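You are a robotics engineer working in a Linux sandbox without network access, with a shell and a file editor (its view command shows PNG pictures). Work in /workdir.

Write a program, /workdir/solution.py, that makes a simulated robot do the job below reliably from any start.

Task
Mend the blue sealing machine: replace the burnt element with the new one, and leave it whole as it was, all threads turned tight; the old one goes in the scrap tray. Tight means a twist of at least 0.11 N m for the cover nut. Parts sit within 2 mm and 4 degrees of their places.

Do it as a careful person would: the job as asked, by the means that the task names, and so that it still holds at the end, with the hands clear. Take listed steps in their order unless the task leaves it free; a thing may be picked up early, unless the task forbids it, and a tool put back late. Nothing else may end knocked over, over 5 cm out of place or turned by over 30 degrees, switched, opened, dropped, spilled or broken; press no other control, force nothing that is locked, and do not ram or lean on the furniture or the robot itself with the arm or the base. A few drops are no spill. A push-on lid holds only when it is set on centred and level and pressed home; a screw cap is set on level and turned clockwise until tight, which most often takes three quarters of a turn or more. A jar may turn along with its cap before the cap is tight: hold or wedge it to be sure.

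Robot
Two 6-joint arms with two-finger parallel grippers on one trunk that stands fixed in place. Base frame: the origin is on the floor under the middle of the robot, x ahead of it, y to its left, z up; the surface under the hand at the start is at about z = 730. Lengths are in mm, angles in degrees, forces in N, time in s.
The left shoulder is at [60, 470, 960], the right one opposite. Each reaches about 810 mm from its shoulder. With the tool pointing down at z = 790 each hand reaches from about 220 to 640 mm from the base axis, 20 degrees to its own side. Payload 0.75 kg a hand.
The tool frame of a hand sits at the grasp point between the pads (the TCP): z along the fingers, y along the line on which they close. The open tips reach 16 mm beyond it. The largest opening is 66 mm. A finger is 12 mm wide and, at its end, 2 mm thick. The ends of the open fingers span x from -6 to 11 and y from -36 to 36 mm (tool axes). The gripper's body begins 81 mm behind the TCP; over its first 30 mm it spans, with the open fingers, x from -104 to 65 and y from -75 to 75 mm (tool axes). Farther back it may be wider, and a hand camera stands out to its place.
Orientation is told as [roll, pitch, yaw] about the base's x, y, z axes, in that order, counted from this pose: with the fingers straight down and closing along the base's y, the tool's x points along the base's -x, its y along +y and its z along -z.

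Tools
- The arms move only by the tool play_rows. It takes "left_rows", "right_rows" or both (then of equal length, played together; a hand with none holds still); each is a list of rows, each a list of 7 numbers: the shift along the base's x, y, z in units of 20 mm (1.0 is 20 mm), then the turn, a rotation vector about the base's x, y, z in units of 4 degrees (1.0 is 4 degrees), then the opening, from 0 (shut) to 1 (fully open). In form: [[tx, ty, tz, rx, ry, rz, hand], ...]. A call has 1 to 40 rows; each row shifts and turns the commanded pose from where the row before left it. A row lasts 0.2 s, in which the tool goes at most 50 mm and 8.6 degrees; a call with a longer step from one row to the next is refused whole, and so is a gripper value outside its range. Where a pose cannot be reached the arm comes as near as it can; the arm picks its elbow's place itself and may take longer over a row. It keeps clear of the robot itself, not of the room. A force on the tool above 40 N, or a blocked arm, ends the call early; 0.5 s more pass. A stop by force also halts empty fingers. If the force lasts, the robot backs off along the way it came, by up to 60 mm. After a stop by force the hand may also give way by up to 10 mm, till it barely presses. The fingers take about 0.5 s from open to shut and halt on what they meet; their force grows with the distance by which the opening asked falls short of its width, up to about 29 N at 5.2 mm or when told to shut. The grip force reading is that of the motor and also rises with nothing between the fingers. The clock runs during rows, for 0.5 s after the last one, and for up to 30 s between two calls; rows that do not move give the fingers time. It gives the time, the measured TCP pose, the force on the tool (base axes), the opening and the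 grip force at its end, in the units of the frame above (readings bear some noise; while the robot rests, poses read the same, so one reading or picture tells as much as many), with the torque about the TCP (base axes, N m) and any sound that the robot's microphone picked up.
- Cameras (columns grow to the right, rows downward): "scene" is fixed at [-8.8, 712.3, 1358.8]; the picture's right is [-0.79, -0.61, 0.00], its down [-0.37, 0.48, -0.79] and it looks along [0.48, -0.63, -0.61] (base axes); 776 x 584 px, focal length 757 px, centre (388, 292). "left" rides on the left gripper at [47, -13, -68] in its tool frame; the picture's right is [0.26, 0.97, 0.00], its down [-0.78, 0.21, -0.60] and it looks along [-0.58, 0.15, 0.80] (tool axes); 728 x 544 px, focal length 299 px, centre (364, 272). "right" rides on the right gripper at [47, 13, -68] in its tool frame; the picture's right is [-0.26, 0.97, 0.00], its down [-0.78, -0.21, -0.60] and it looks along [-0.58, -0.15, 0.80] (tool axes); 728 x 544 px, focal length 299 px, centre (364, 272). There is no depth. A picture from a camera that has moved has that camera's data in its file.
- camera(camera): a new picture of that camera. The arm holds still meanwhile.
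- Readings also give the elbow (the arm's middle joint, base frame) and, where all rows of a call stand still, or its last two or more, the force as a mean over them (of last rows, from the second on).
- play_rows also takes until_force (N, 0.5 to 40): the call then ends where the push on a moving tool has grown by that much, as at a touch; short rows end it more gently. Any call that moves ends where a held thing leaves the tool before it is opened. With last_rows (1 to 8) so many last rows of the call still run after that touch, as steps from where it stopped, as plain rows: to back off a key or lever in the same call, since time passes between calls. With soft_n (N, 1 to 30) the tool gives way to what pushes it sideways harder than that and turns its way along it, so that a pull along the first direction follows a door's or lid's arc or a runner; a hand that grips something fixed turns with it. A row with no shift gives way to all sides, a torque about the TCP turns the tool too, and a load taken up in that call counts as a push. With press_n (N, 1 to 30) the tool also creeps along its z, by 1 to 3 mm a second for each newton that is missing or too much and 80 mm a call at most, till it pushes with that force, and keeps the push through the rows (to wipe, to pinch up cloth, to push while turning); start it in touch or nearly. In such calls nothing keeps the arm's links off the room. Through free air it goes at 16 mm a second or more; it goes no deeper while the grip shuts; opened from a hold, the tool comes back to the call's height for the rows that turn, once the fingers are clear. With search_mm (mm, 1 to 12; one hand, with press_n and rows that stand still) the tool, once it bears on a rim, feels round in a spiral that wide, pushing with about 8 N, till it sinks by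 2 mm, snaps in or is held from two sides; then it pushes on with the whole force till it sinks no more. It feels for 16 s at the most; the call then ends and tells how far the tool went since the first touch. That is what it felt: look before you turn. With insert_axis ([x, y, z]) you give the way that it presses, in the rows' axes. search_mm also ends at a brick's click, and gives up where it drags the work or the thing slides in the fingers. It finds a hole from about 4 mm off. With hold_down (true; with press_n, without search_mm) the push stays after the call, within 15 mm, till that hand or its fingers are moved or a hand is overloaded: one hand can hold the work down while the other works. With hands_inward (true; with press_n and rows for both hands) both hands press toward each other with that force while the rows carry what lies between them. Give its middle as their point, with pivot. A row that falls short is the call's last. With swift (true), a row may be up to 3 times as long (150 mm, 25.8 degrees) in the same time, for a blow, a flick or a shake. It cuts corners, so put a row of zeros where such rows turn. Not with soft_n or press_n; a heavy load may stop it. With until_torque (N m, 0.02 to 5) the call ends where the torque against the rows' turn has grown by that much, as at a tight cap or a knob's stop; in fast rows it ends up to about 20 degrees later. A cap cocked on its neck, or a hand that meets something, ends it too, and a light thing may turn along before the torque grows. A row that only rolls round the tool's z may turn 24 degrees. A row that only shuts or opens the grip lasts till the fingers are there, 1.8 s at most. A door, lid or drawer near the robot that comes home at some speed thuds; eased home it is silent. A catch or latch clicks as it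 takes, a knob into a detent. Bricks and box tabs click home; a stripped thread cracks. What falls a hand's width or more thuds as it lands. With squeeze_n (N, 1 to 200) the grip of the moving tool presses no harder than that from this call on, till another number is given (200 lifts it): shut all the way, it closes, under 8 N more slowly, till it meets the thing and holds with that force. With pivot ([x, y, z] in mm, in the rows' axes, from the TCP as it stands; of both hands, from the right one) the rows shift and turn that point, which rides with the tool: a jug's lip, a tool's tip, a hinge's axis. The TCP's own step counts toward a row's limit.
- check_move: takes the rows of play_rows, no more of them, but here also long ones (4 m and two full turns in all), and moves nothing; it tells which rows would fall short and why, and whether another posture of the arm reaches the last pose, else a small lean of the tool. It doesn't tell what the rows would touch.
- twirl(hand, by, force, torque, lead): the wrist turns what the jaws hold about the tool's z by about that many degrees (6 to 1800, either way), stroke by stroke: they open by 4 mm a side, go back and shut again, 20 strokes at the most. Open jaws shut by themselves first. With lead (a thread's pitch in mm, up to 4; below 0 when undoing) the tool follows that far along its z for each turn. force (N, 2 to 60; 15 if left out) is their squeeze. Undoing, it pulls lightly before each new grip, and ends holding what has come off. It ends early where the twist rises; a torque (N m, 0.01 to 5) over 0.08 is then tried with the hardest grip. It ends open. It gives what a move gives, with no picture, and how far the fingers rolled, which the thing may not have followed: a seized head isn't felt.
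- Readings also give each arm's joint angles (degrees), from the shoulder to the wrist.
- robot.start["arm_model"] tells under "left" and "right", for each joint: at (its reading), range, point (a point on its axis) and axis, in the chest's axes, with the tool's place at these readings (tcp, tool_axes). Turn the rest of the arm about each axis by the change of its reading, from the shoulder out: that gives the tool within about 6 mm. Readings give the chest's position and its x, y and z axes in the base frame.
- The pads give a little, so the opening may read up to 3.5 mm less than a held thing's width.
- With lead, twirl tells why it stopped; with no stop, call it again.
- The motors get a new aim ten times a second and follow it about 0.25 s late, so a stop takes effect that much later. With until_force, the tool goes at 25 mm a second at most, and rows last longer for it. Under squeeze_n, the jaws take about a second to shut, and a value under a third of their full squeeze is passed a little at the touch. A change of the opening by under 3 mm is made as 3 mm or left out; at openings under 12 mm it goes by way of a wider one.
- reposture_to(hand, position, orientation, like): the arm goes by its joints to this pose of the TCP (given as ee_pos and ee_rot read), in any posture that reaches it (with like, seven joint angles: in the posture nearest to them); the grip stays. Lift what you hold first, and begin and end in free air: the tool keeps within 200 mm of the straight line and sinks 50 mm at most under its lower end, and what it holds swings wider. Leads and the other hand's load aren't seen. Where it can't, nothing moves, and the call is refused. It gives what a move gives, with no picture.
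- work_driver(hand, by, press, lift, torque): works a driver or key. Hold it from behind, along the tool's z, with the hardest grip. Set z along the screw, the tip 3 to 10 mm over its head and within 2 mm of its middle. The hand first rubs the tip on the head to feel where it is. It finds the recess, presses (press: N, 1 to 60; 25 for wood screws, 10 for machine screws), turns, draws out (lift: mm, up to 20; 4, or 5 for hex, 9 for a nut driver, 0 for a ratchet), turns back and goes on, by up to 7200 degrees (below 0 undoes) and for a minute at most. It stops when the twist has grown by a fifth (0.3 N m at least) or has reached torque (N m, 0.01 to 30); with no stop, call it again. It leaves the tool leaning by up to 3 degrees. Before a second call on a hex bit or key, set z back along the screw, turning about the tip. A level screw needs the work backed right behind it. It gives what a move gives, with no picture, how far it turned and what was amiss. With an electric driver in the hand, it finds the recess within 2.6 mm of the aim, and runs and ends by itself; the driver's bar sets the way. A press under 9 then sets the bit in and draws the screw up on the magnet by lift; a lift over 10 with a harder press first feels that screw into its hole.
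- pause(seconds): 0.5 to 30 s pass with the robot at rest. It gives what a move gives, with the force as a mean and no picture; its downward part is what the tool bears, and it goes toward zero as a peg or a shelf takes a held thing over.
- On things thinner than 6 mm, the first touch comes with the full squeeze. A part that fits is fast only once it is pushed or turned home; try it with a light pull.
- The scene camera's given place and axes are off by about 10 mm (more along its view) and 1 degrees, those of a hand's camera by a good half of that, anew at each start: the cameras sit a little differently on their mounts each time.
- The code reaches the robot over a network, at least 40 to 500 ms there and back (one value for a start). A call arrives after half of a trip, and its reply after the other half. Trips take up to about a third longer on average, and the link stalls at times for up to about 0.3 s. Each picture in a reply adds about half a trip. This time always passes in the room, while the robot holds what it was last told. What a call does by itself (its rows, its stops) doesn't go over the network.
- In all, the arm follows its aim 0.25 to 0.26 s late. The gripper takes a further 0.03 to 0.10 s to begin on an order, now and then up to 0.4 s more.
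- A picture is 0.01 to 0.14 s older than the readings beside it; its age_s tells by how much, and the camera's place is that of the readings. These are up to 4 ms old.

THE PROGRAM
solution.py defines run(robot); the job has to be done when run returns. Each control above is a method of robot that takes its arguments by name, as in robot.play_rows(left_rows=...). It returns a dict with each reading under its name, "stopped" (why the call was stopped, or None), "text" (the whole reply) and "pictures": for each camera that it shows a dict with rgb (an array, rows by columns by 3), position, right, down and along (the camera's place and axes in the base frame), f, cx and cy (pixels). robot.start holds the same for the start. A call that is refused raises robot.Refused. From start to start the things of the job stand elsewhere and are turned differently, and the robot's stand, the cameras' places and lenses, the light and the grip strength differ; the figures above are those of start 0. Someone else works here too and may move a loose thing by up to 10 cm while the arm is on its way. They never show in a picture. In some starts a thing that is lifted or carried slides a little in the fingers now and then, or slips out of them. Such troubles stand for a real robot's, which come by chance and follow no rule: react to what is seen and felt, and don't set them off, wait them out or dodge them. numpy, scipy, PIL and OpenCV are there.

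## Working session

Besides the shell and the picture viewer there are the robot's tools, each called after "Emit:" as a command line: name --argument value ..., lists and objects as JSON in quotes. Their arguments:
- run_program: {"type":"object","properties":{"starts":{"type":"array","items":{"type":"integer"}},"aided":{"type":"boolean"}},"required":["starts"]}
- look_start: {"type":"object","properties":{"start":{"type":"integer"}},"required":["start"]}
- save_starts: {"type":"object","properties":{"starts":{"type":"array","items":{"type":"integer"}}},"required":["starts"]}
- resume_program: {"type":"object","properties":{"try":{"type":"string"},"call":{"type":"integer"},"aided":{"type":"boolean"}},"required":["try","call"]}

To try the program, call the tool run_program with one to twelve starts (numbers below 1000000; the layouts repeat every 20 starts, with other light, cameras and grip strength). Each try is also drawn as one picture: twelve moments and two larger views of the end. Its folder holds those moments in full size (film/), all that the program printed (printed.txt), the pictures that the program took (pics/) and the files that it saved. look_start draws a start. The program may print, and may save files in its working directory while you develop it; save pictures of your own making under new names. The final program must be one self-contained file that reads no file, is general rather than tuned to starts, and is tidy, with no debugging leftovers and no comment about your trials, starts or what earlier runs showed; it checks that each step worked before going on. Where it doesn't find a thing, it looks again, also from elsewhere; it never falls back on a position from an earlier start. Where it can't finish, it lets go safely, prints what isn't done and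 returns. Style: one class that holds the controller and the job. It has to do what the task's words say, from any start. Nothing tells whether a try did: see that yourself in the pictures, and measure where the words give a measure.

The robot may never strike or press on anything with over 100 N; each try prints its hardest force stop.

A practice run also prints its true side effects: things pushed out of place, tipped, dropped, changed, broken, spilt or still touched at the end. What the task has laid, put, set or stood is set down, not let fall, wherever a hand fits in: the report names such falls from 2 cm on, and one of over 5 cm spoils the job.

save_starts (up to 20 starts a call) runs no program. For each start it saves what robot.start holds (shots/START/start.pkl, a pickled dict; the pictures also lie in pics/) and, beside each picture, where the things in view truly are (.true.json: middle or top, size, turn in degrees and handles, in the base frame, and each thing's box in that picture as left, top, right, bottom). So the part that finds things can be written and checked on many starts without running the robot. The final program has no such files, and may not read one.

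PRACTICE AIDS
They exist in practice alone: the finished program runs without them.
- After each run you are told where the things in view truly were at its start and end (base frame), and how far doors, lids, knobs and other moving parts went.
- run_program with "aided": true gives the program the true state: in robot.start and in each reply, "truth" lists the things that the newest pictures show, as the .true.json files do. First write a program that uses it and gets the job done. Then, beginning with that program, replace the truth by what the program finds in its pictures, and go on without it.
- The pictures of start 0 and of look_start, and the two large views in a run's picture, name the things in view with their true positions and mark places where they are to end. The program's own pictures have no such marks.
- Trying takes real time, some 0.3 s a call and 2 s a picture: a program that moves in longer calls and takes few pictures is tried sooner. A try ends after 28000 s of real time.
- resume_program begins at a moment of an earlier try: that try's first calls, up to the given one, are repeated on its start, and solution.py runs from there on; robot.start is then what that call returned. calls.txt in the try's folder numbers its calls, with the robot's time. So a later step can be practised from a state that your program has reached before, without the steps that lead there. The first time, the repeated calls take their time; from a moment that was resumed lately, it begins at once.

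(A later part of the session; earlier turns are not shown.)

```bash
cd /workdir; sed -n 1,450p dev/job.py
```

```text
class Mender:
    """Replaces the sealer's element with one arm, guided by that arm's hand camera.

    Poses form a tree: each body has a pose in its carrier, which is the board, the sealer or the tool.
    A lost part has no carrier; its pose tells where on the board it was last.
    """

    def __init__(self, robot):
        self.robot = robot
        self.now = dict(robot.start)
        self.hand = None
        self.opening = 66.0
        self.replies = ""
        self.todo = list(STEPS)
        self.rooms = {}
        self.absent = set()
        self.tried = []
        self.offsets = np.zeros(6)
        self.gains = np.ones(3, np.float32)
        self.level = np.eye(4)
        self.poses = {"board": np.eye(4), "sealer": np.eye(4)}
        self.carriers = {"sealer": "board", "camera": "tool", **dict.fromkeys(FINGERS, "tool")}
        for name in (*NUTS, *CAPS, "cover", OLD):
            self.poses[name], self.carriers[name] = HOMES[name], "sealer"

    # ---- where things are ----

    def layout(self, steps=None):
        """The poses of the tool and of all bodies in the board's frame, each after its trial step."""
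        steps = steps or {}
        local = {name: pose @ nudge(steps[name]) if name in steps else pose for name, pose in self.poses.items()}
        tool = self.forward(self.angles + self.offsets + steps.get("joints", 0))[0]
        placed = {"board": np.eye(4), "tool": inverse(local["board"]) @ tool}
        for name, carrier in self.carriers.items():
            placed[name] = placed[carrier] @ local[name]
        return placed

    def where(self, name):
        return self.layout()[name]

    def attach(self, name, carrier, pose=None):
        pose = self.where(name) if pose is None else pose
        self.poses[name], self.carriers[name] = inverse(self.where(carrier)) @ pose, carrier

    def lose(self, name):
        self.poses[name] = self.where(name)
        del self.carriers[name]

    def bodies(self):
        return [name for name in self.carriers if name != "camera"]

    def holding(self):
        return next((name for name in HOMES if self.carriers.get(name) == "tool"), None)

    def over(self, point, yaw=0.0):
        """The tool pointing down at a point of the sealer's frame."""
        return self.where("sealer") @ upright(point, yaw)

    def off_home(self, name):
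        """How far a part is from its place on the sealer."""
        return (inverse(self.where("sealer")) @ self.where(name))[:3, 3] - HOMES[name][:3, 3]

    def lies(self, name):
        """Whether a part lies flat on the bare board."""
        return abs(self.where(name)[2, 3]) < 3 and tilt_of(self.where(name)) < 3

    def standing(self, but):
        """The solid shapes on the board with their poses, but for those of one body."""
        layout = self.layout()
        return [(shape, layout[name]) for name in self.bodies() if name != but and self.carriers[name] != "tool"
                for shape in SHAPES[kind(name)] if shape["hides"]]

    def ground(self, places, but=None, margin=0.0):
        """The height of what stands on the board at places, or within a margin of them."""
        heights = np.zeros(places.shape[:-1])
        for shape, pose in self.standing(but):
            axes = turn((0, 0, yaw_of(pose)))
            corners, turned = apply(pose, shape["corners"]) @ axes, places[..., :2] @ axes[:2, :2]
            within = (turned > corners.min(0)[:2] - margin) & (turned < corners.max(0)[:2] + margin)
            heights = np.maximum(heights, within.all(-1) * corners[:, 2].max())
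        return heights

    def clearance(self, pose, name):
        """The least distance between other things and the hand when it comes to a pose to grip a part."""
        points = apply(pose, hand_points(GRIPS[kind(name)][2]))
        return min((apply(inverse(place), points) @ shape["planes"][:, :3].T + shape["planes"][:, 3]).max(1).min()
                   for shape, place in self.standing(name))

    def safe_height(self, route):
        """The least height of the tool at which the hand and its load pass over everything along a route."""
        held = self.holding()
        points = np.vstack([hand_points(66)[::3], hand_points(20)[::3]])
        if held:
            points = np.vstack([points, apply(self.poses[held], rim(*half_size(held), 0))])
        poses = [between(a, b, share) for a, b in zip(route, route[1:]) for share in np.linspace(0, 1, 25)]
        places = np.array([apply(raised(pose, -pose[2, 3]), points) for pose in poses])
        return max((self.ground(places, margin=15) - places[..., 2]).max() + 15, TRAVEL_Z)

    # ---- the arm ----

    def use_hand(self, hand):
        self.hand, self.spin = hand, 1 if hand == "left" else -1
        model = self.robot.start["arm_model"][hand]
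        chest = np.array(self.robot.start["chest position"])
        self.rest = np.array(model["at"])[JOINTS]
        self.ranges = np.array(model["range"])[JOINTS]
        self.pivots = np.array(model["point"])[JOINTS] + chest
        self.axes = unit(np.array(model["axis"])[JOINTS])
        self.home = frame(model["tcp"] + chest, Rotation.from_matrix(np.array(model["tool_axes"]).T).as_matrix())
        mount = Rotation.from_euler("ZYX", (90 - 14.85 * self.spin, 0, -36.62), degrees=True)
        self.poses["camera"] = frame((47.5, -12.5 * self.spin, -68), mount.as_matrix())
        self.read()
        self.aim, self.lag = self.angles + SAG, STILL

    def forward(self, angles):
        """The tool's pose in the base frame at these joint angles, and the joints' axes and pivots."""
        pose, axes, pivots = np.eye(4), [], []
        for axis, pivot, rotation in zip(self.axes, self.pivots, turn(self.axes * (angles - self.rest)[:, None])):
            axes.append(pose[:3, :3] @ axis)
            pivots.append(apply(pose, pivot))
            pose = pose @ frame(pivot - rotation @ pivot, rotation)
        return pose @ self.home, np.array(axes), np.array(pivots)

    def jacobian(self, angles):
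        pose, axes, pivots = self.forward(angles)
        return np.vstack([np.radians(np.cross(axes, pose[:3, 3] - pivots).T), axes.T])

    def solve(self, pose, angles):
        for _ in range(60):
            change = np.linalg.solve(self.jacobian(angles), gap(self.forward(angles)[0], pose))
            angles = angles + change * min(1, 15 / max(np.abs(change).max(), 1e-9))
            if np.abs(change).max() < 1e-4:
                return angles
        raise RuntimeError("a pose is out of reach")

    def angles_for(self, pose, near):
        """The joint readings at which the tool truly has this pose on the board."""
        angles = self.solve(self.poses["board"] @ pose, near + self.offsets) - self.offsets
        return angles - WRIST * 360 * np.round(angles[5] / 360)

    def radius(self, places):
        """Level distance of places on the board from the shoulder."""
        return np.linalg.norm(places[..., :2] - apply(inverse(self.poses["board"]), self.pivots[0])[:2], axis=-1)

    def within_reach(self, pose):
        shoulder = apply(inverse(self.poses["board"]), self.pivots[0])
        radius = self.radius(pose[:3, 3])
        return frame((pose[:3, 3] - shoulder) * (1, 1, 0) * (np.clip(radius, *REACH) / radius - 1)) @ pose

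    def sense(self, reading):
        return self.now[f"{self.hand}_{reading}"]

    def read(self):
        axes = Rotation.from_euler("xyz", self.sense("ee_rot"), degrees=True).as_matrix() @ DOWN
        self.angles = self.solve(frame(self.sense("ee_pos"), axes), np.array(self.sense("joint angles"))[JOINTS])
        for finger, side in FINGERS.items():
            self.poses[finger] = frame((0, side * self.sense("width") / 2, 0))

    def steer(self, aims, rest=2, **options):
        """Commands these joint angles, a row each; tells why the robot stopped, if it did."""
        steps = []
        for last, aim in zip([self.aim, *aims], aims):
            step = gap(self.forward(last)[0], self.forward(aim)[0])
            widest = 23 if np.array_equal(last[:5], aim[:5]) else 8.2
            count = int(max(np.linalg.norm(step[:3]) / 48, np.linalg.norm(step[3:]) / widest)) + 1
            steps += [step / count] * count
        rows = [[*(step / (20, 20, 20, 4, 4, 4)).tolist(), self.opening / 66] for step in steps + [STILL] * rest]
        bias, self.aim = self.aim - self.angles - self.lag, [self.aim, *aims][-1]
        for first in range(0, len(rows), 40):
            self.now.update(self.robot.play_rows(**{self.hand + "_rows": rows[first:first + 40]}, **options))
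            self.replies += self.now["text"]
            self.read()
            if self.now["stopped"]:
                self.aim, bias = self.angles, SAG
                break
        self.lag = np.clip(self.aim - self.angles - bias, -FRICTION, FRICTION)
        return self.now["stopped"]

    def follow(self, path, **options):
        """Drives the joints along a path, leading each one by its dead band."""
        bias, lag, aims = self.aim - self.angles - self.lag, self.lag, []
        for last, angles in zip([self.angles, *path], path):
            change = angles - last
            lag = lag + (np.sign(change) * FRICTION - lag) * np.minimum(np.abs(change) / 0.06, 1)
            aims.append(angles + bias + lag)
        stopped = self.steer(aims, **options)
        if not stopped:
            self.lag = np.clip(lag + path[-1] - self.angles, -FRICTION, FRICTION)
        return stopped

    def path_through(self, poses, pace):
        """Joint angles for straight moves of the tool through poses, at most about pace mm a row."""
        path, start = [self.angles], self.where("tool")
        for pose in poses:
            first = end = path[-1]
            for share in (0.25, 0.5, 0.75, 1.0):
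                end = self.angles_for(between(start, pose, share), end)
            if abs(end[5]) > 172:
                end[5] = np.sign(end[5]) * 172
            step = gap(start, pose)
            swing = abs(end[0] - first[0]) + abs(end[5] - first[5]) + np.linalg.norm(step[3:5])
            count = int(np.ceil(1.4 * max(np.linalg.norm(step[:3]) / pace, swing / 6.5, 0.1)))
            for t in np.arange(1, count + 1) / count:
                share = t - np.sin(2 * np.pi * t) / (4 * np.pi)
                angles = self.angles_for(between(start, pose, share), path[-1])
                path.append(np.r_[angles[:5], first[5] + share * (end[5] - first[5])])
            start = pose
        return path[1:]

    def move(self, *poses, pace=25.0):
        """A move through free air."""
        stopped = self.follow(self.path_through(poses, pace))
        self.aim = self.angles + SAG + np.clip(self.aim - self.angles - SAG, -FRICTION - 0.2, FRICTION + 0.2)
        if stopped:
            raise RuntimeError(f"a move was {stopped}")
        if self.sense("contact_force")[2] > 12:
            raise RuntimeError("something is in the way")
        if np.linalg.norm(gap(self.where("tool"), poses[-1])[:3]) > 30:
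            raise RuntimeError("a move fell short")

    def reach(self, pose, pace=3.0, **options):
        """A move that may meet something: the soft joints then press by what is left of the way."""
        return self.follow(self.path_through([pose], pace), **options)

    def press(self, force):
        """Leads the joints so that the tool pushes down with about this force; 0 lets it rest."""
        lead = self.jacobian(self.angles)[2] * -force * np.degrees(1) ** 2 / 1000 / STIFFNESS
        self.steer([self.angles + SAG + lead])
        self.lag = np.clip(self.aim - self.angles - SAG, -FRICTION, FRICTION)

    def roll(self, by, pace=22.0, **options):
        """Turns the wrist alone; above 0 is anticlockwise from above."""
        count = int(np.ceil(abs(by) / pace))
        return self.steer([self.aim + WRIST * self.spin * by * (k + 1) / count for k in range(count)], **options)

    def settle(self, pose, within=(1, 1, 1), tries=4):
        """Moves again and again until the tool is at a pose, to within so many mm along its own axes."""
        for _ in range(tries):
            miss = gap(np.eye(4), inverse(pose) @ self.where("tool"))
            if (np.abs(miss) < (*within, 0.8, 0.8, 0.8)).all():
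                return
            self.move(pose)

    def travel(self, pose, opening=None):
        """Goes up, across by the lowest clear route, and down to a pose."""
        start = self.where("tool")
        if np.linalg.norm(gap(start, pose) * (1, 1, 0, 1, 1, 1)) < 12 and opening is None:
            return self.move(pose)
        corners = [self.within_reach(frame((a[0, 3], b[1, 3], 0), between(start, pose, 0.5)[:3, :3]))
                   for a, b in ((start, pose), (pose, start))]
        route = min([[start, pose], *([start, corner, pose] for corner in corners)], key=self.safe_height)
        height = self.safe_height(route)
        route = [raised(stop, max(height - stop[2, 3], 0)) for stop in route]
        if opening is not None and opening != self.opening:
            if start[2, 3] < height - 15:
                self.move(route[0])
            self.opening = opening
        self.move(*route, pose)

    def grip(self, opening, squeeze=None):
        self.opening = opening
        self.steer([], rest=3, **({"squeeze_n": squeeze} if squeeze else {}))

    # ---- seeing ----

    def picture(self, camera=None):
        camera = camera or self.hand
        picture = self.robot.camera(camera=camera)["pictures"][camera]
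        axes = Rotation.from_matrix(np.array([picture[key] for key in ("right", "down", "along")]).T).as_matrix()
        rgb = picture["rgb"].astype(np.float32) * self.gains
        return {"rgb": rgb, "soft": cv2.GaussianBlur(rgb, (0, 0), 1.2), "pose": frame(picture["position"], axes),
                "f": picture["f"], "centre": np.array([picture["cx"], picture["cy"]]) - 0.5,
                "size": np.array(rgb.shape[1::-1])}

    def owner(self, name, doubts):
        """The doubted pose that a body's outline tells about, if any."""
        if name in doubts:
            return name
        if name in FINGERS:
            return "camera" if "camera" in doubts else None
        return "sealer" if self.carriers[name] == "sealer" and "sealer" in doubts else None

    def shapes(self, name, wanted):
        """A body's shapes; those whose outlines are not wanted, or are covered, only hide others."""
        mounted = {part for part, carrier in self.carriers.items() if carrier == "sealer"}
        if name != "sealer" and name not in mounted:
            mounted = set()
        return [shape if wanted and not mounted.intersection(shape["under"]) else {**shape, "colour": None}
                for shape in SHAPES[kind(name)]]

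    def fit_view(self, view, doubts, covariance=None, reaches=(6, 4, 3)):
        """Steps for the doubted poses that fit a hand picture, their covariance, and the outlines expected and found."""
        names = self.bodies()
        owners = [self.owner(name, doubts) for name in names]
        bodies = [self.shapes(name, owner) for name, owner in zip(names, owners)]

        def poses(x, which=names):
            layout = self.layout(dict(zip(doubts, x.reshape(-1, 6))))
            back = inverse(layout["camera"])
            return [back @ layout[name] for name in which]

        start = np.zeros((len(doubts), 6))
        for index, name in enumerate(doubts):
            if name in names:
                placed = poses(start)
                scene = [(shape, pose) for body, pose in zip(bodies, placed) for shape in body]
                own = [(shape, pose) for body, pose, owner in zip(bodies, placed, owners) if owner == name
                       for shape in body if shape["colour"]]
                start[index] = best_step(view, own, scene, placed[names.index(name)], doubts[name])
        if covariance is None:
            covariance = np.diag(np.maximum(np.ravel(list(doubts.values())), 1e-3) ** 2)
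        x, covariance, expected, found = fit(view, bodies, poses, start.ravel(), covariance, reaches)
        return dict(zip(doubts, x.reshape(-1, 6))), covariance, dict(zip(doubts, zip(expected, found)))

    def look(self, name="sealer", doubt=None, view=None):
        """Corrects the pose of a body from a hand picture, and tells whether that body shows.

        The sealer's pose is corrected with it, unless the body lies apart on the board.
        Bodies that should show and do not are noted as absent.
        """
        usual = HELD if self.carriers[name] == "tool" else ASKEW if tilt_of(self.poses[name]) > 2 else LOOSE
        loose = {"cover": PLAY} if self.carriers.get("cover") == "sealer" and name != "cover" else {}
        doubts = {"board": LEVEL, "sealer": SLID, **loose, name: doubt or usual.get(kind(name), LOOSE[kind(name)])}
        self.poses["board"] = self.level
        steps, _, outlines = self.fit_view(view or self.picture(), doubts)
        bodies = {name} if self.carriers[name] == "board" else {name, "sealer"}
        shown = {body for body in bodies if share_found(*outlines[body]) > 0.45}
        self.absent = {body for body in bodies - shown if outlines[body][0].sum() > 12}
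        if outlines["sealer"][1].sum() < 50:
            shown.discard("sealer")
        for body in shown.union(["board"] if shown else [], loose if "sealer" in shown else []):
            self.poses[body] = self.poses[body] @ nudge(steps[body])
        return name in shown

    def free_of_twin(self, name, places):
        """Whether a part could be at these places without being where its like is known to be."""
        if TWINS.get(name) not in self.carriers:
            return True
        return np.linalg.norm(places - self.where(TWINS[name])[:3, 3], axis=-1) > 1.7 * half_size(name)[0]

    def best_fit(self, name, carrier, poses, doubt, view):
        """Fits a body to a picture from each of some poses; gives the best share of outline and that pose."""
        kept, results = (dict(self.poses), dict(self.carriers)), [(0.0, None)]
        for pose in poses:
            self.poses[name], self.carriers[name] = pose, carrier
            for scale, reaches in ((1, (14, 10, 6, 4)), (0.5, (6, 4, 3))):
                steps, _, outlines = self.fit_view(view, {name: np.array(doubt) * scale}, reaches=reaches)
                self.poses[name] = self.poses[name] @ nudge(steps[name])
            if self.free_of_twin(name, self.where(name)[:3, 3]):
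                results.append((share_found(*outlines[name]), self.poses[name]))
        self.poses, self.carriers = kept
        return max(results, key=lambda result: result[0])

    def scorer(self, view, marks):
        layout = self.layout()
        screens = [(shape, inverse(layout["camera"]) @ layout[name]) for name in self.bodies()
                   if self.carriers[name] == "tool" for shape in SHAPES[kind(name)] if shape["hides"]]
        return mark_scorer(view, layout["camera"], marks, screens)

    def spot(self, name, view, centre, radius):
        """Seeks a loose thing round a place, by its colours and then its outline; gives that share and its pose."""
        colours = self.scorer(view, MARKS[kind(name)])

        def score(guesses):
            allowed = (self.radius(guesses) < REACH[1] + 60) & (guesses[:, 2] > -3)
            return colours(guesses) * allowed * self.free_of_twin(name, guesses[:, :3])

        yaw, swing = (yaw_of(self.where(name)), 45) if name == "sealer" else (0, 0 if kind(name) in ROUND else 90)
        guesses = scatter((*centre[:2], 0, 0, 0, yaw), (radius, radius, 0, 0, 0, swing), int(radius * 400))
        if name in HOMES:
            guesses[:, 2] = self.ground(guesses, name)
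        share, pose = 0.0, None
        for rise, doubt in LYING[kind(name)]:
            strides = np.multiply(doubt, (1, 1, doubt[3] > 0, 1, 1, 1))
            best = climb(score, guesses + (0, 0, rise, 0, 0, 0), strides, 4 if doubt[3] else 2)
            found = self.best_fit(name, "board", [guessed(g) for g, merit in zip(*best) if merit > 0.55], doubt, view)
            if found[0] > share + 0.03:
                share, pose = found
        if share and tilt_of(pose) < 3:
            pose, floor = flat(pose[:3, 3], yaw_of(pose)), self.ground(pose[:3, 3], name) if name in HOMES else 0
            if pose[2, 3] < floor + 5 and floor < 10:
                pose[2, 3] = floor
        return share, pose

    def view_from(self, place, height, yaw=0.0):
        """A picture from above a place on the board; empty fingers are opened for it."""
        pose = self.within_reach(flat((*place[:2], 0), yaw_of(self.where("sealer")) + yaw) @ upright((10, 0, 0)))
        self.travel(raised(pose, max(height, self.safe_height([pose, pose]))), None if self.holding() else 66.0)
        return self.picture()

    def lookouts(self):
        return apply(self.where("sealer"), [(x, y, 0) for x, y in LOOKOUTS])

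    def confirm(self, name, pose):
        """Looks closely at where a loose thing should be, and takes its pose if it is there or near."""
        height = 190 if name == "tray" else max(TRAVEL_Z, pose[2, 3] + 120)
        view = self.view_from(pose[:3, 3], height, 0 if self.radius(pose[:3, 3]) > REACH[0] - 30 else 90 * self.spin)
        if name in self.carriers and self.look(name, view=view):
            return True
        share, pose = self.spot(name, view, pose[:3, 3], 60)
        if share > 0.55:
            self.attach(name, "board", pose)
        return share > 0.55 and self.look(name, view=view)

    def locate(self, name):
        """Finds a loose thing: where it was, else round there, else anywhere on the board."""
        stands = [(place, 0) for place in self.lookouts()]
        if name in self.poses:
            last = self.where(name) if name in self.carriers else self.poses[name]
            if self.confirm(name, last):
                return
            stands[:0] = [(last[:3, 3], yaw) for yaw in (0, 110, -110)]
        for place, yaw in stands:
            view = self.view_from(place, 220, yaw)
            share, pose = self.spot(name, view, self.where("tool")[:3, 3], 260)
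            if share > 0.4 and self.confirm(name, pose):
                return
        raise RuntimeError(f"the {name} was not found")

    def find_room(self, name):
        """A bare place on the board where a part can be set down and taken up again."""
        half, yaw = half_size(name), yaw_of(self.where("sealer"))
        x, y = half + (10, 10) if name == "cover" else (22, 26)
        marks = [("wood", dots(np.linspace(-x, x, 9), np.linspace(-y, y, 13), 0))]
        lookouts = np.roll(self.lookouts(), -1 if name == "cover" else 0, axis=0)
        for margin, lookout in itertools.product((22, 9), lookouts[self.radius(lookouts) < REACH[1]]):
            view = self.view_from(lookout, 220)
            self.look(view=view)
            rooms = scatter((*lookout, 0, 0, yaw), (170, 170, 0, 0, 0, 0), 12000)
            rooms = rooms[(self.radius(rooms) > REACH[0]) & (self.radius(rooms) < REACH[1])]
            rooms = rooms[self.scorer(view, marks)(rooms) > 0.93]
            edges = rooms[:, None, :3] + apply(flat((0, 0, 0), yaw), rim(*half, 0))
            rooms = rooms[self.ground(edges, name, margin).max(1) == 0]
            rooms = rooms[np.argsort(np.linalg.norm(rooms[:, :3] - lookout, axis=1))][:600]
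            clear = np.array([self.clearance(self.grasps(name, guessed(room))[0], name) for room in rooms])
            if (clear > margin / 3).any():
                return guessed(rooms[np.argmax(np.minimum(clear, 13))])
        raise RuntimeError(f"there is no room for the {name}")

    def sight_sealer(self, view, centre, radius):
        """How well the whole sealer shows in a picture, and its rough pose in the base frame."""
        guesses = scatter((*centre[:2], BOARD_Z, 0, 0, 0), (radius, radius, 0, 0, 0, 180), 150000)
        score = mark_scorer(view, view["pose"], MARKS["whole sealer"])
        (guess,), (merit,) = climb(score, guesses, (12, 12, 0, 0, 0, 6), 1)
        return merit, guessed(guess)

    def calibrate(self, _):
        """Finds the sealer, and learns the joints' offsets and the camera's mount from several looks at it."""
```

```bash
cd /workdir; sed -n 451,880p dev/job.py
```

```text
        self.offsets, self.poses["cover"] = np.zeros(6), HOMES["cover"]
        for camera in ("scene", "left", "right"):
            merit, self.poses["board"] = self.sight_sealer(self.picture(camera), (400, 0), 400)
            if merit > 0.7:
                break
        else:
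            raise RuntimeError("the sealer was not found")
        hand, idle = ("left", "right") if self.poses["board"][1, 3] > 0 else ("right", "left")
        self.use_hand(idle)
        self.move(inverse(self.poses["board"]) @ upright((330, 470 * self.spin, 1040)))
        self.use_hand(hand)
        self.move(upright((0, 0, 210), 0 if abs(yaw_of(self.poses["board"])) < 90 else 180))
        view = self.picture()
        self.poses["board"] = self.sight_sealer(view, self.poses["board"][:3, 3], 150)[1]
        tool = inverse(self.poses["camera"])
        fingers = [(SHAPES[finger][0], tool @ self.poses[finger]) for finger in FINGERS]
        step = best_step(view, fingers, [], tool, (4, 4, 8, 0, 0, 0))
        self.poses["camera"] = nudge(-step) @ self.poses["camera"]
        doubts = {"joints": (1.5, 1.5, 1.5, 3, 3, 3), "camera": (4, 4, 6, 0.4, 0.4, 0.4),
                  "board": (25, 25, 5, 0.3, 0.3, 5), "cover": (0.7, 0.7, 0, 0, 0, 0.4), "sealer": STILL}
        covariance = np.diag(np.maximum(np.ravel(list(doubts.values())), 1e-3) ** 2)
        reaches = (30, 24, 16, 10, 6, 4, 3)
        for stand in (None, (0, 0, 150, 0, 66), (0, -20, 150, 80, 30), (-10, 0, 150, 170, 50), (0, 40, 140, -90, 20),
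                      (-50, 110, 160, -40, 66), (-50, -90, 160, 20, 40), (0, 0, 130, 0, 66)):
            if stand:
                before, self.opening = self.angles, stand[4]
                self.move(upright(stand[:3], stand[3]))
                covariance[:6, :6] += np.eye(6) * (0.02 + 0.006 * np.abs(self.angles - before)[:5].max()) ** 2
                view, reaches = self.picture(), (16, 10, 6, 4, 3, 3)
            steps, covariance, outlines = self.fit_view(view, doubts, covariance, reaches)
            if share_found(*outlines["sealer"]) < 0.3:
                raise RuntimeError("the sealer is not where it was seen")
            self.offsets = self.offsets + steps.pop("joints")
            for name, step in steps.items():
                self.poses[name] = self.poses[name] @ nudge(step)
            if not stand:
                beside = apply(inverse(self.where("camera")), dots((-70, -60, 80, 90), range(-60, 160, 10), 0))
                wood = np.median(pixels_at(view["soft"], project(view, beside)[None])[0], axis=0)
                self.gains = (WOOD / wood / np.mean(WOOD / wood)).astype(np.float32)
        self.level = self.poses["board"]

    # ---- handling parts ----

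    def grasps(self, name, pose):
        """The tool poses that grip a part lying at this pose, the handiest first."""
        point = GRIPS[kind(name)][0]
        if kind(name) in ROUND:
            yaw, pads = yaw_of(self.where("sealer")), frame((2, 0, 10))
            straight = [upright(apply(pose, point), yaw + extra) for extra in (0, -90, 90, -45, 45, 180)]
            leans = [pads @ frame(axes=turn((0, lean, 0))) @ inverse(pads) for lean in (LEAN, -LEAN)]
            return straight + [grasp @ lean for grasp in straight for lean in leans if pose[2, 3] < 3]
        first = 0 if abs(yaw_of(inverse(self.where("sealer")) @ pose)) < 90 else 180
        return [pose @ flat((0, 0, 0), first + extra) @ upright(point, -90) for extra in (0, 180)]

    def best_grasp(self, name, pose):
        """Which grasp to use: the first that has room, keeps the joints off their stops and has not failed."""
        def merit(which, grasp):
            angles = self.angles_for(grasp, self.angles * (1 - WRIST))
            free = (angles > self.ranges[:, 0] + 3).all() and (angles < self.ranges[:, 1] - 3).all()
            failures = self.tried.count((name, which)) if kind(name) in ROUND and self.lies(name) else 0
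            return min(self.clearance(grasp, name), 2.5) - 3 * failures + 100 * (free and abs(angles[5]) < 165)
        return int(np.argmax([merit(*option) for option in enumerate(self.grasps(name, pose))]))

    def approach(self, name):
        """Brings the open fingers round a part, looking again and again on the way."""
        guide = "sealer" if self.carriers[name] == "sealer" else name
        self.locate(guide)
        which = self.best_grasp(name, self.where(name))
        self.tried.append((name, which))
        self.travel(backed(self.grasps(name, self.where(name))[which], 25), GRIPS[kind(name)][2])
        for height in (14, 0, None):
            self.look(guide)
            if guide in self.absent:
                raise RuntimeError(f"the {guide} is not where it was")
            grasp = self.grasps(name, self.where(name))[which]
            if height == 0 and kind(name) in STRIPS and grasp[2, 3] < TIP + 5:
                self.reach(grasp)
                self.press(4)
            elif height is not None:
                self.settle(backed(grasp, height), (1, 1, 1.5 if height else 1), tries=3)

    def pick(self, name):
        self.approach(name)
        pose, width = self.where(name), GRIPS[kind(name)][1]
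        self.grip(0, 200)
        if not width - 3.5 < self.sense("width") < width + 1.5:
            self.lose(name)
            raise RuntimeError(f"the fingers missed the {name}")
        tool, carrier = self.where("tool"), self.carriers[name]
        self.attach(name, "tool", pose @ flat((0, 0, 0), yaw_of(inverse(pose) @ tool) + 90 * (kind(name) not in ROUND)))
        self.poses[name][1, 3] = 0
        for force in (13, 17, 21, 25) if name in CAPS and carrier == "sealer" else ():
            if gap(tool, self.where("tool"))[2] < 3:
                self.press(-force)
        risen = gap(tool, self.where("tool"))[2]
        self.follow(self.path_through([raised(tool, risen + height) for height in (4, 9, 16)], 3))
        self.check_hold()
        if name in NUTS and carrier == "sealer":
            self.look()
        if "sealer" in self.absent or gap(tool, self.where("tool"))[2] < 4:
            self.reach(tool)
            self.release(name, carrier, pose)
            raise RuntimeError(f"the {name} does not come free")
        self.tried = []

    def fetch(self, name):
        """Takes up a part that is to be fitted; if the hand has to lean for it, it is first moved into the open."""
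        self.pick(name)
        if kind(name) in ROUND and tilt_of(self.poses[name]) > LEAN / 2:
            self.rooms[name] = self.find_room(name)
            self.put(name)
            self.pick(name)

    def dropped(self):
        """Tells whether the held part has left the fingers; it is then lost."""
        name = self.holding()
        if name and self.sense("width") < GRIPS[kind(name)][1] - 4:
            self.lose(name)
            self.poses[name][2, 3] = self.ground(self.poses[name][:3, 3])
            return True
        return False

    def check_hold(self):
        if self.dropped():
            raise RuntimeError("a part slipped out of the fingers")

    def look_in_hand(self, name):
        """Sees how the held part sits in the fingers, also if it has slid or swung."""
        self.check_hold()
        view = self.picture()
        if not self.look(name, view=view):
            ways = (0,) if kind(name) in ROUND else (0, -12, 12, -24, 24)
            poses = [frame((slide, 0, TIP), turn((0, swing, 0))) @ frame((0, 0, -TIP)) @ self.poses[name]
                     for slide in ways for swing in ways]
            share, pose = self.best_fit(name, "tool", poses, SLIPPED[kind(name)], view)
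            if share > 0.55:
                self.poses[name] = pose
                self.look(name, view=view)

    def carrying(self, name, pose):
        """The tool pose that brings the held part to a pose."""
        return pose @ inverse(self.poses[name])

    def put(self, name):
        """Sets the held part down in its room."""
        room = self.rooms[name]
        self.travel(raised(self.carrying(name, room), 18))
        self.look_in_hand(name)
        tool = self.carrying(name, room)
        tool = raised(tool, max(room[2, 3] + TIP - tool[2, 3], 0))
        self.settle(raised(tool, 6), (2, 2, 1.5), tries=2)
        self.check_hold()
        self.reach(raised(tool, -2))
        self.release(name, "board", room)

    def release(self, name, carrier, pose):
        self.press(0)
        self.grip(GRIPS[kind(name)][2])
        self.attach(name, carrier, pose)
        self.move(raised(self.where("tool"), 22), pace=8)

    def seat_pose(self, name, height, shift=(0, 0)):
        """The tool pose that holds a part over its place on the sealer, its underside at a height."""
        yaw = -90 if name == CAPS[1] else 0
        return self.carrying(name, self.where("sealer") @ flat((*(HOMES[name][:2, 3] + shift), height), yaw))

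    def insert(self, name):
        """Sets the held part on its pins: a light touch, then nudges until they slip into its holes."""
        entry, seat = SEATS[kind(name)]

        def height():
            return self.off_home(name)[2] + HOMES[name][2, 3]

        self.travel(self.seat_pose(name, entry + 12))
        for attempt in range(10):
            self.look_in_hand(name)
            if "sealer" in self.absent:
                raise RuntimeError("the sealer is not where it was")
            shift = apply(flat((0, 0, 0), 137.5 * attempt), (0.7 * np.sqrt(attempt), 0, 0))[:2]
            self.settle(self.seat_pose(name, entry + 3, shift), (1.3, 1.3, 2.5), tries=3)
            self.reach(self.seat_pose(name, entry - 4, shift), pace=2)
            for _ in range(6):
                self.check_hold()
                if height() < entry - 3.2:
                    self.reach(self.seat_pose(name, seat - 1.5, self.off_home(name)[:2]), pace=2)
                    if height() < seat + 2:
                        return
                else:
                    self.reach(self.seat_pose(name, height() - 1.2, shift), pace=2)
            self.press(0)
            self.move(raised(self.where("tool"), entry + 9 - height()), pace=3)
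        raise RuntimeError(f"the {name} does not go on")

    # ---- the nuts ----

    def rise(self, nut):
        return self.off_home(nut)[2]

    def on_stud(self, nut):
        return np.linalg.norm(self.off_home(nut)[:2]) < 3 and abs(self.rise(nut)) < THREAD + 4

    def nut_grasp(self, nut, yaw=0.0, deep=False):
        """The tool round a nut on its stud: clear of the cover's ridge, or deep with the nut amid the pads."""
        tips = PLATE + 8 if deep else max(RIDGE_TOP + 1.3, PLATE + self.rise(nut) + 7)
        return self.over((*HOMES[nut][:2, 3], tips + TIP), yaw) @ frame((-2.3 if deep else -1.0, 0, 0))

    def off_axis(self, nut):
        return np.linalg.norm(gap(self.where("tool"), self.where(nut))[:2])

    def wrist_for(self, pose):
        return self.angles_for(pose, self.angles * (1 - WRIST))[5]

    def straddle(self, nut, pose):
        """Brings the open fingers round a nut: from above, unless they are there already."""
        swing = self.spin * (self.wrist_for(pose) - self.angles[5])
        if abs(swing) > 95:
            self.roll(swing)
        if self.off_axis(nut) > 3 and gap(pose, self.where("tool"))[2] > 8:
            self.settle(raised(pose, self.where(nut)[2, 3] + 21 + TIP - pose[2, 3]), (2, 1.5, 2))
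        self.settle(pose, (1.1, 1.5, 1), tries=6)

    def let_nut_go(self, nut, opening):
        """Opens the fingers; if they have crept off the nut's axis, lifts them clear of it."""
        self.press(0)
        self.grip(opening)
        if self.off_axis(nut) > 4.5:
            self.move(raised(self.where("tool"), 18), pace=8)

    def see_nut(self, nut):
        """Looks at a nut between the open fingers, and so at how high it stands."""
        self.poses[nut] = raised(HOMES[nut], self.rise(nut))
        self.roll(self.spin * (self.wrist_for(self.nut_grasp(nut)) - self.angles[5]))
        if self.look(nut, (0, 0.5, 1, 0, 0, 0)):
            return
        self.locate("sealer")
        self.travel(raised(self.nut_grasp(nut), 15), 30.0)
        if not self.look(nut, (0, 0.5, 3, 0, 0, 0)):
            self.lose(nut)
            raise RuntimeError(f"the {nut} is not on its stud")

    def stroke(self, nut, by, behind):
        """Spins a free nut. The grip is light, so that the sealer is not dragged, but firmer if the nut is behind."""
        yaw = -self.spin * self.wrist_for(self.nut_grasp(nut)) - by / 2
        self.straddle(nut, self.nut_grasp(nut, yaw))
        self.grip(0, 8 + 5 * float(np.clip(behind - 1, 0, 2)))
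        self.press(5.5)
        self.roll(by)
        self.let_nut_go(nut, 30.0)
        self.see_nut(nut)

    def wrench(self, nut, by, pace, **options):
        """Turns a nut a little with the hardest grip; tells whether the torque stopped it."""
        self.straddle(nut, self.nut_grasp(nut, -by / 2, deep=True))
        self.grip(0, 200)
        if self.sense("width") < GRIPS["nut"][1] - 3.5:
            raise RuntimeError(f"the fingers missed the {nut}")
        self.press(0)
        stopped = self.roll(by, pace, **options)
        self.let_nut_go(nut, 27.0)
        return "torque" in (stopped or "")

    def go_to_nut(self, nut):
        self.locate("sealer")
        self.travel(raised(self.nut_grasp(nut), 15), 30.0)
        self.see_nut(nut)

    def unscrew(self, nut):
        self.attach(nut, "sealer")
        self.go_to_nut(nut)
        spun = self.rise(nut) - 0.6
        if spun < 1:
            self.wrench(nut, 70, 6)
            self.move(self.nut_grasp(nut))
            self.grip(30.0)
            spun = 0
        for _ in range(12):
            self.stroke(nut, STROKE, spun - self.rise(nut))
            spun += 0.9 * PITCH
            if spun > THREAD and self.rise(nut) > THREAD - 0.8 * (spun - THREAD):
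                return
        raise RuntimeError(f"the {nut} does not come loose")

    def tighten(self, nut):
        """Spins a nut down to just above its seat, then turns it till the torque rises and the pads slip."""
        if self.on_stud(nut) and (self.carriers[nut] == "sealer" or self.rise(nut) < THREAD - 1.5):
            self.attach(nut, "sealer")
            self.go_to_nut(nut)
            left = self.rise(nut) - 1
        else:
            self.fetch(nut)
            self.insert(nut)
            self.let_nut_go(nut, 30.0)
            self.attach(nut, "sealer", self.where("sealer") @ raised(HOMES[nut], THREAD))
            self.see_nut(nut)
            left = THREAD
        while (rise := max(left, self.rise(nut) - 2)) > 0.6:
            if left < -4:
                self.lose(nut)
                raise RuntimeError(f"the {nut} does not go down")
            by = min(STROKE, 360 * (rise - 0.3) / PITCH)
            self.stroke(nut, -by, self.rise(nut) - max(left, 1))
            left -= by / 360 * PITCH
        self.grip(27.0)
        if not any(self.wrench(nut, -80, 3, until_torque=TIGHT) for _ in range(20)):
            raise RuntimeError(f"the {nut} does not get tight")
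        for _ in range(2):
            self.wrench(nut, -24, 1)
        self.move(raised(self.where("tool"), 20), pace=8)
        self.check_home(nut)

    # ---- the job ----

    def check_home(self, name):
        """Looks from above whether a part sits in its place."""
        self.attach(name, "sealer", self.where("sealer") @ HOMES[name])
        place = apply(self.where("sealer"), HOMES[name][:3, 3] * (0, 0.5, 0))
        for yaw in (0, -45):
            if self.look(name, SEATED[kind(name)], self.view_from(place, TRAVEL_Z, yaw)):
                if abs(self.off_home(name)[2]) < 2.5 and tilt_of(self.poses[name]) < 2:
                    return
        self.lose(name)
        raise RuntimeError(f"the {name} does not sit in its place")

    def survey(self, name):
        """Finds the new element, and notes the two blocks that bear it as things in the hand's way."""
        self.locate(name)
        if self.where(name)[2, 3] > 10:
            self.attach("blocks", "board", self.where(name))

    def park(self, name):
        """Takes a part off the sealer and sets it down on the board."""
        if not self.lies(name):
            if name in NUTS and self.on_stud(name):
                self.unscrew(name)
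            self.rooms[name] = self.find_room(name)
            self.pick(name)
            self.put(name)
            if not self.look(name):
                self.locate(name)
        if not self.lies(name):
            raise RuntimeError(f"the {name} does not lie on the board")

    def in_tray(self, name):
        self.locate("tray")
        self.rooms[name] = self.where("tray") @ frame((0, 0, 4))
        if self.carriers[name] == "board":
            self.locate(name)
        ends = apply(inverse(self.where("tray")) @ self.where(name), dots((0,), (-98, 98), 0))
        return (np.abs(ends) < (36, 125, 9)).all()

    def scrap(self, name):
        if not self.in_tray(name):
            self.pick(name)
            self.in_tray(name)
            self.put(name)
            if not self.in_tray(name):
                raise RuntimeError(f"the {name} is not in the tray")

    def fit(self, name):
        """Takes a part up and sets it on its pins; a cap is pressed till it snaps."""
        if name == "cover" and self.lies(name):
            self.travel(self.over((0, 20, 135), -90), 66.0)
            if not self.look():
                self.locate("sealer")
        if name == NEW:
            self.rooms.setdefault(name, self.where(name))
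        self.fetch(name)
        self.replies = ""
        self.insert(name)
        for force in (14, 20, 26) if name in CAPS else ():
            self.press(force)
            if "snap" in self.replies:
                break
        self.release(name, "sealer", self.where("sealer") @ HOMES[name])
        self.check_home(name)
        if name in CAPS and "snap" not in self.replies:
            raise RuntimeError(f"the {name} did not snap on")

    def inspect(self, name):
        self.scrap(OLD)
        self.locate(name)
        view = self.picture()
        for part in (*NUTS, *CAPS, "cover"):
            if not self.look(part, SEATED[kind(part)], view):
                self.check_home(part)

    def recover(self):
        """After a mishap: lifts the hand clear, sets down what it holds and finds what is lost."""
        if not self.hand:
            return
        self.dropped()
        self.press(0)
        if not self.holding() and self.opening == 0:
            self.grip(min(self.sense("width") + 8, 66))
        tool = self.where("tool")
        self.reach(raised(tool, max(TRAVEL_Z - tool[2, 3], 0)), pace=10)
        if not self.dropped() and self.holding():
            self.put(self.holding())
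        for name in HOMES:
            if name in self.poses and name not in self.carriers:
                self.locate(name)

    def attempt(self, action, *arguments):
        """Does something; gives what went wrong, if anything."""
        try:
            action(*arguments)
        except (RuntimeError, ValueError, self.robot.Refused) as mishap:
            return str(mishap)
        return None

    def run(self):
        mishaps = []
        while self.todo and len(mishaps) < 6:
            step, name = self.todo[0]
            mishap = (mishaps and self.attempt(self.recover)) or self.attempt(getattr(self, step), name)
            if mishap:
                mishaps.append(mishap)
            else:
                mishaps, self.todo = [], self.todo[1:]
        if self.todo:
            self.attempt(self.recover)
            print(f"Stopped because {mishaps[-1]}. Not done:", "; ".join(" ".join(step) for step in self.todo))
        else:
            self.attempt(self.travel, self.over((-20, 0, 240)))
            print("The sealer is mended.")
```

```bash
cd /workdir; cat dev/debug.py dev/m0.py dev/m4.py dev/summ.py dev/lk.py; cat /tmp/t10.py
```

```text
import os as _os
import pickle as _pickle
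import traceback as _traceback
from PIL import Image as _Image
np.set_printoptions(precision=2, suppress=True, linewidth=200)
_log = None


def log(*a):
    global _log
    _log = _log or open("log.txt", "w", buffering=1)
    print(*a, file=_log)


class Counted:
    def __init__(self, robot, calls=0):
        self._robot, self.calls, self.start, self.Refused = robot, calls, robot.start, robot.Refused
        self.truth = {}

    def __getattr__(self, name):
        def call(**k):
            self.calls += 1
            reply = getattr(self._robot, name)(**k)
            if reply.get("truth"):
                self.truth = reply["truth"]
            skip = ("stops so far", "t:", "left_", "right_", "chest", "left joints", "right joints")
            text = " | ".join(l for l in reply["text"].split("\n") if l.strip() and not l.startswith(skip))
            if text and name != "camera":
                log(f"   [{self.calls}] {text[:300]}")
            return reply
        return call


def draw(view, bodies, placed, scale=2):
    image = cv2.resize(view["rgb"], None, fx=scale, fy=scale, interpolation=cv2.INTER_CUBIC).clip(0, 255).astype(np.uint8)
    scene = [(s, p) for b, p in zip(bodies, placed) for s in b]
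    for shape, pose in scene:
        if shape["colour"]:
            for p in outline(view, shape, pose, scene)[1]:
                cv2.circle(image, tuple(np.rint(((p + .5) * scale - .5) * 16).astype(int)), 10, (0, 255, 0), -1, cv2.LINE_AA, 4)
    return image


class Dev(Mender):
    shots = 0
    trace = False

    def __init__(self, robot, state=None):
        if state is None:
            super().__init__(Counted(robot))
        else:
            d = _pickle.load(open("/workdir/runs/" + state + ".pkl", "rb"))
            self.__dict__.update(d["state"])
            self.robot = Counted(robot, d.get("calls", 0))
            Dev.shots = d.get("shots", 0)
            self.__dict__.setdefault("rooms", {})
            self.__dict__.setdefault("absent", set())
            self.__dict__.setdefault("tried", [])
            self.ranges = np.array(robot.start["arm_model"][self.hand]["range"])[JOINTS] if "arm_model" in robot.start else np.array([[-175, 175], [-104, 70], [2, 178], [-175, 175], [-105, 126], [-175, 175]])
            self.todo = [t for t in self.todo if not (t[0] == "fit" and t[1] in NUTS)]

    def truth(self, name):
        return [t["centre"] + [t["yaw"], t["tilt"]] for t in self.robot.truth if name in t["name"] and "yaw" in t and "centre" in t]

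    def say(self, tag=""):
        tool = self.where("tool")
        rel = inverse(self.where("sealer")) @ tool
        log(f"{tag} [{self.robot.calls}] t={self.now['t']} p={rel[:3, 3]} yaw={yaw_of(rel):.1f} tilt={np.degrees(rel[:2, 2])} F={self.sense('contact_force')} M={self.sense('moment')} w={self.sense('width')} g={self.sense('gripper_force')} lag={self.aim - self.angles - SAG}")

    def steer(self, aims, rest=2, **options):
        stopped = super().steer(aims, rest, **options)
        if "sealer" in self.poses and hasattr(self, "angles"):
            self.say("      .")
        return stopped

    def state(self):
        state = {k: v for k, v in self.__dict__.items() if k not in ("robot", "now", "replies")}
        state["replies"] = ""
        state["now"] = {k: v for k, v in self.now.items() if k not in ("pictures", "truth")}
        return state

    def dump(self, name, **more):
        _pickle.dump({"state": self.state(), "calls": self.robot.calls, "shots": Dev.shots, **more}, open(name + ".pkl", "wb"))

    def checkpoint(self, name):
        self.dump(name)
        log("== checkpoint", name, self.robot.calls, self.now["t"])

    def keep(self, view, **more):
        Dev.shots += 1
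        slim = {k: v for k, v in view.items() if k not in ("rgb", "soft")}
        jpg = cv2.imencode(".jpg", view["rgb"].clip(0, 255).astype(np.uint8), [cv2.IMWRITE_JPEG_QUALITY, 96, cv2.IMWRITE_JPEG_SAMPLING_FACTOR, cv2.IMWRITE_JPEG_SAMPLING_FACTOR_444])[1]
        self.dump(f"look{Dev.shots:03d}", view=slim, jpg=jpg, truth=self.robot.truth, **more)

    quiet = False

    def fit_view(self, view, doubts, covariance=None, reaches=(6, 4, 3)):
        steps, covariance, outlines = super().fit_view(view, doubts, covariance, reaches)
        if not Dev.quiet:
            layout = self.layout(steps)
            self.keep(view, doubts=doubts, x=np.ravel(list(steps.values())), placed=[inverse(layout["camera"]) @ layout[n] for n in self.bodies()])
            log(f"look {Dev.shots} [{self.robot.calls}]", " ".join(f"{n}:{share_found(*outlines[n]):.2f}/{outlines[n][0].sum():.0f}{s[np.array(doubts[n]) > 0]}" for n, s in steps.items()))
        return steps, covariance, outlines

    def best_fit(self, name, carrier, poses, doubt, view):
        Dev.quiet = True
        best = super().best_fit(name, carrier, poses, doubt, view)
        Dev.quiet = False
        pose = best[1] if best[1] is None else self.where(carrier) @ best[1]
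        self.keep(view, spot=(name, (best[0], pose)))
        log(f"spot {Dev.shots} [{self.robot.calls}] {name} in {carrier} of {len(poses)} {best[0]:.2f}", pose is not None and f"{pose[:3, 3]} yaw {yaw_of(pose):.1f} tilt {tilt_of(pose):.1f}")
        return best

    def sight_sealer(self, *a):
        r = super().sight_sealer(*a)
        log("sight", r[0], r[1][:3, 3], yaw_of(r[1]))
        return r

    def truths(self):
        short = {"new element": "new", "non-stick cover": "cover", "terminal cap": "cap", "cover nut": "nut", "burnt element": "old", "blue sealing machine": "sealer", "scrap tray": "tray"}
        return " ".join(f"{short[t['name']]}({','.join(str(int(v)) for v in t['centre'])};{t['yaw']:.0f};{t['tilt']:.0f})" for t in self.robot.truth if t["name"] in short and "yaw" in t and "centre" in t)

    def attempt(self, action, *arguments):
        def wrapped(*a):
            try:
                action(*a)
            except Exception as mishap:
                self.mishaps = getattr(self, "mishaps", 0) + 1
                log("== MISHAP", action.__name__, a, repr(mishap), " <- ".join(f.name for f in _traceback.extract_tb(mishap.__traceback__)[::-1]))
                log("   truth", self.truths())
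                print(f"mishap t={self.now['t']:.0f} call {self.robot.calls}", action.__name__, *[x for x in a if isinstance(x, str)], str(mishap)[:90])
                self.checkpoint(f"mishap{self.mishaps}")
                raise
        result = super().attempt(wrapped, *arguments)
        if not result and self.todo and action.__name__ == self.todo[0][0]:
            log("   truth", self.truths())
            todo, self.todo = self.todo, self.todo[1:]
            self.checkpoint("_".join(todo[0]).replace(" ", ""))
            self.todo = todo
        return result

    def see_nut(self, nut):
        super().see_nut(nut)
        log(f"   rise {self.rise(nut):.2f}", self.truth("cover nut"), self.truth("blue"))

    def wrench(self, nut, by, pace, **options):
        result = super().wrench(nut, by, pace, **options)
        log("   wrench", by, result, apply(inverse(self.where("tool")), self.where(nut)[:3, 3]))
        return result


def run(robot):
    Dev(robot).run()


def resumed(robot):
    import glob
    for f in glob.glob("/workdir/runs/*/*.pkl"):
        if "/look" in f or not any(w in f for w in WANT):
            continue
        d = _pickle.load(open(f, "rb"))
        now = d["state"]["now"]
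        if abs(now["t"] - robot.start["t"]) < 3 and np.linalg.norm(np.subtract(now[d["state"]["hand"] + "_ee_pos"], robot.start[d["state"]["hand"] + "_ee_pos"])) < 2:
            print("resumed", f)
            return Dev(robot, f[len("/workdir/runs/"):-4])
    raise SystemExit("no checkpoint")


WANT = ["035_start50/", "035_start49/tighten_nut1.", "035_start47/"]


def run(robot):
    d = resumed(robot)
    if d.where(NEW)[2, 3] > 10 and d.carriers[NEW] == "board":
        d.attach("blocks", "board", d.where(NEW))
    elif "blocks" not in d.carriers:
        d.attach("blocks", "board", d.rooms[NEW])
    d.todo = d.todo[:1]
    d.run()
# summ.py RUNPREFIX : per-run digest of logs
import sys,glob,re
for f in sorted(glob.glob(f'/workdir/runs/{sys.argv[1]}_*/log.txt')):
    L=open(f).read().split('\n'); out=[]; last=0; wr=''; fmax=0; rises=[]
    for l in L:
        m=re.search(r'F=\[([^]]*)\]',l)
        if m:
            v=[float(x) for x in m.group(1).split(',')]; fmax=max(fmax,sum(x*x for x in v)**.5)
        if l.startswith('   wrench'): wr+={'70':'u','-80':'T' if 'True' in l else 'w','-24':'s'}[l.split()[1]]
        if l.startswith('   rise'): rises.append(float(l.split()[1]))
        if 'stopped' in l and 'torque' not in l and l.startswith('   ['): out.append('STOP('+l[l.index(':')+2:][:22]+')')
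        if 'heard' in l and not re.search('pop|snap',l): out.append(l.split('heard:')[1].strip()[:14])
        if l.startswith('== MISHAP'): out.append('!'+re.search(r"\(['\"](.*?)['\"]\)( |$)",l[l.index(')'):]).group(1)[:28] if re.search(r"\(['\"](.*?)['\"]\)( |$)",l[l.index(')'):]) else '!')
        if l.startswith('== checkpoint') and 'mishap' not in l:
            _,_,n,c,t=l.split(); c=int(c)
            s=f"{n.split('_')[0][0]}{n.split('_')[1][:3]}{n[-1] if n[-1].isdigit() else ''}:{c-last}"
            if wr: s+='/'+wr
            if rises: s+=f"/{len(rises)}r{rises[0]:.1f}>{rises[-1]:.1f}"
            if fmax>20: s+=f"/F{fmax:.0f}"
            out.append(s); last=c; wr=''; fmax=0; rises=[]
    print(f.split('/')[-2][4:],' '.join(out[3:]))
# offline helper: load looks, redraw, refit
import sys, pickle, glob
for _f in ('vis','model','job','debug'): exec(open(f'/workdir/dev/{_f}.py').read())
from PIL import Image
def log(*a): print(*a)
def load(run,k):
    run=glob.glob(f'/workdir/runs/{run}')[0]
    d=pickle.load(open(f'{run}/look{k:03d}.pkl','rb'))
    rgb=cv2.imdecode(d['jpg'],1).astype(np.float32); d['view'].update(rgb=rgb,soft=cv2.GaussianBlur(rgb,(0,0),1.2))
    m=Mender.__new__(Mender); m.__dict__.update(d['state']); d['m']=m
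    return d
def render(d,scale=1):
    m=d['m']
    if 'spot' in d:
        name,(score,pose)=d['spot']
        im=draw(d['view'],[SHAPES[kind(name)]],[inverse(m.where('camera'))@pose],scale) if pose is not None else draw(d['view'],[],[],scale)
    else:
        im=draw(d['view'],[m.shapes(n,m.owner(n,d['doubts'])) for n in m.bodies()],d['placed'],scale)
    cv2.putText(im,str(d['shots']),(8,im.shape[0]-10),0,.8,(255,255,0),2)
    return im
def save(ims,cols,f='/tmp/a.png',sc=1):
    ims=[cv2.resize(i,None,fx=sc,fy=sc,interpolation=cv2.INTER_AREA) for i in ims] if sc!=1 else ims
    h=max(i.shape[0] for i in ims);w=max(i.shape[1] for i in ims)
    W=np.zeros((h*((len(ims)+cols-1)//cols),w*cols,3),np.uint8)
    for j,i in enumerate(ims): W[j//cols*h:j//cols*h+i.shape[0],j%cols*w:j%cols*w+i.shape[1]]=i
    Image.fromarray(W).save(f)
if __name__=='__main__':
    # lk.py cols scale [crop=x0,y0,x1,y1] run:k,k,k ...
    cols,sc=int(sys.argv[1]),float(sys.argv[2]); ims=[]; crop=None
    for a in sys.argv[3:]:
        if a.startswith('crop='): crop=list(map(int,a[5:].split(','))); continue
        run,ks=a.split(':')
        for k in ks.split(','):
            s=max(1,int(np.ceil(sc))); d=load(run,int(k)); im=render(d,s)
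            if crop: im=im[crop[1]*s:crop[3]*s,crop[0]*s:crop[2]*s].copy(); cv2.putText(im,k,(8,im.shape[0]-10),0,.8,(255,255,0),2)
            ims.append(im)
    save(ims,cols,sc=sc/s)
exec(open('/workdir/dev/lk.py').read().split("if __name__")[0])
import time
# replay the looks of a run from the cover check on, carrying the cover's offset along
run=sys.argv[1]; cover=None
for k in range(int(sys.argv[2]),int(sys.argv[3])+1):
    d=load(run,k); m=d['m']
    if 'doubts' not in d: continue
    name=list(d['doubts'])[-1]
    if cover is not None: m.poses['cover']=cover
    fv=m.fit_view; res={}
    def f(view,doubts,*a,**kw):
        r=fv(view,doubts,*a,**kw); res['r']=r; return r
    m.fit_view=f; t=time.time()
    m.look(name,d['doubts'][name],d['view'])
    steps,_,o=res['r']; cover=m.poses['cover']
    print(k,' '.join(f"{n}:{share_found(*o[n]):.2f}/{o[n][0].sum():.0f}" for n in steps),'bz',round(steps['board'][2],2),'cover',m.off_home('cover')[:2],name, m.off_home(name) if name in HOMES and m.carriers[name]=='sealer' else '',round(time.time()-t,2))
```

```bash
cd /workdir; grep -n -vE "^      \." runs/041_start70/log.txt | sed -n '/checkpoint scrap_old/,/checkpoint fit_new/p' | cut -c1-260; python3 dev/lk.py 2 1.3 041_start70:88,89 041_start51:88,89
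```

```text
404:== checkpoint scrap_oldelement 362 684.9
406:look 84 [364] board:0.85/455[-0.05 -0.07 -0.03] sealer:0.87/190[ 0.86 -0.45 -0.23] new element:0.84/265[-0.19  0.34 -0.55 -0.11]
408:look 85 [366] board:0.82/238[-0.1  -0.28  0.11] sealer:0.00/6[ 0.02  0.02 -0.  ] new element:0.84/232[-0.36 -0.15 -0.07  0.26]
412:look 86 [370] board:0.78/238[-0.32 -0.65  0.06] sealer:0.00/0[0. 0. 0.] new element:0.78/238[-0.16  0.17 -0.22  0.04]
416:look 87 [374] board:0.71/245[ 0.08 -0.89  0.1 ] sealer:0.00/0[0. 0. 0.] new element:0.71/245[-0.4  -0.13  0.06  0.17]
420:look 88 [378] board:0.99/116[-0.39  0.1   0.01] sealer:0.99/116[ 0.24 -1.21 -0.12] new element:0.46/143[ 0.13 -0.06  2.18  1.94 -0.07 -0.44]
431:look 89 [389] board:1.00/106[-0.59  0.15 -0.01] sealer:1.00/106[-0.21  0.   -0.06] new element:0.53/135[-0.14 -0.28 -0.28 -0.8  -0.02  0.23]
442:look 90 [400] board:0.97/552[-0.22 -0.13  0.26] sealer:0.97/552[0.3  1.31 0.03] new element:0.98/267[-0.34  0.31 -0.06 -0.58 -0.04]
443:   truth new(419,-162,805;-85;0) cover(343,-545,746;-85;0) cap(352,-177,748;-85;0) cap(274,-604,748;4;0) nut(276,-110,748;133;0) nut(271,-158,748;139;0) old(310,-331,746;-90;0) sealer(415,-162,794;-85;0) tray(310,-330,751;-90;0)
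444:== checkpoint fit_newelement 400 755.8
```

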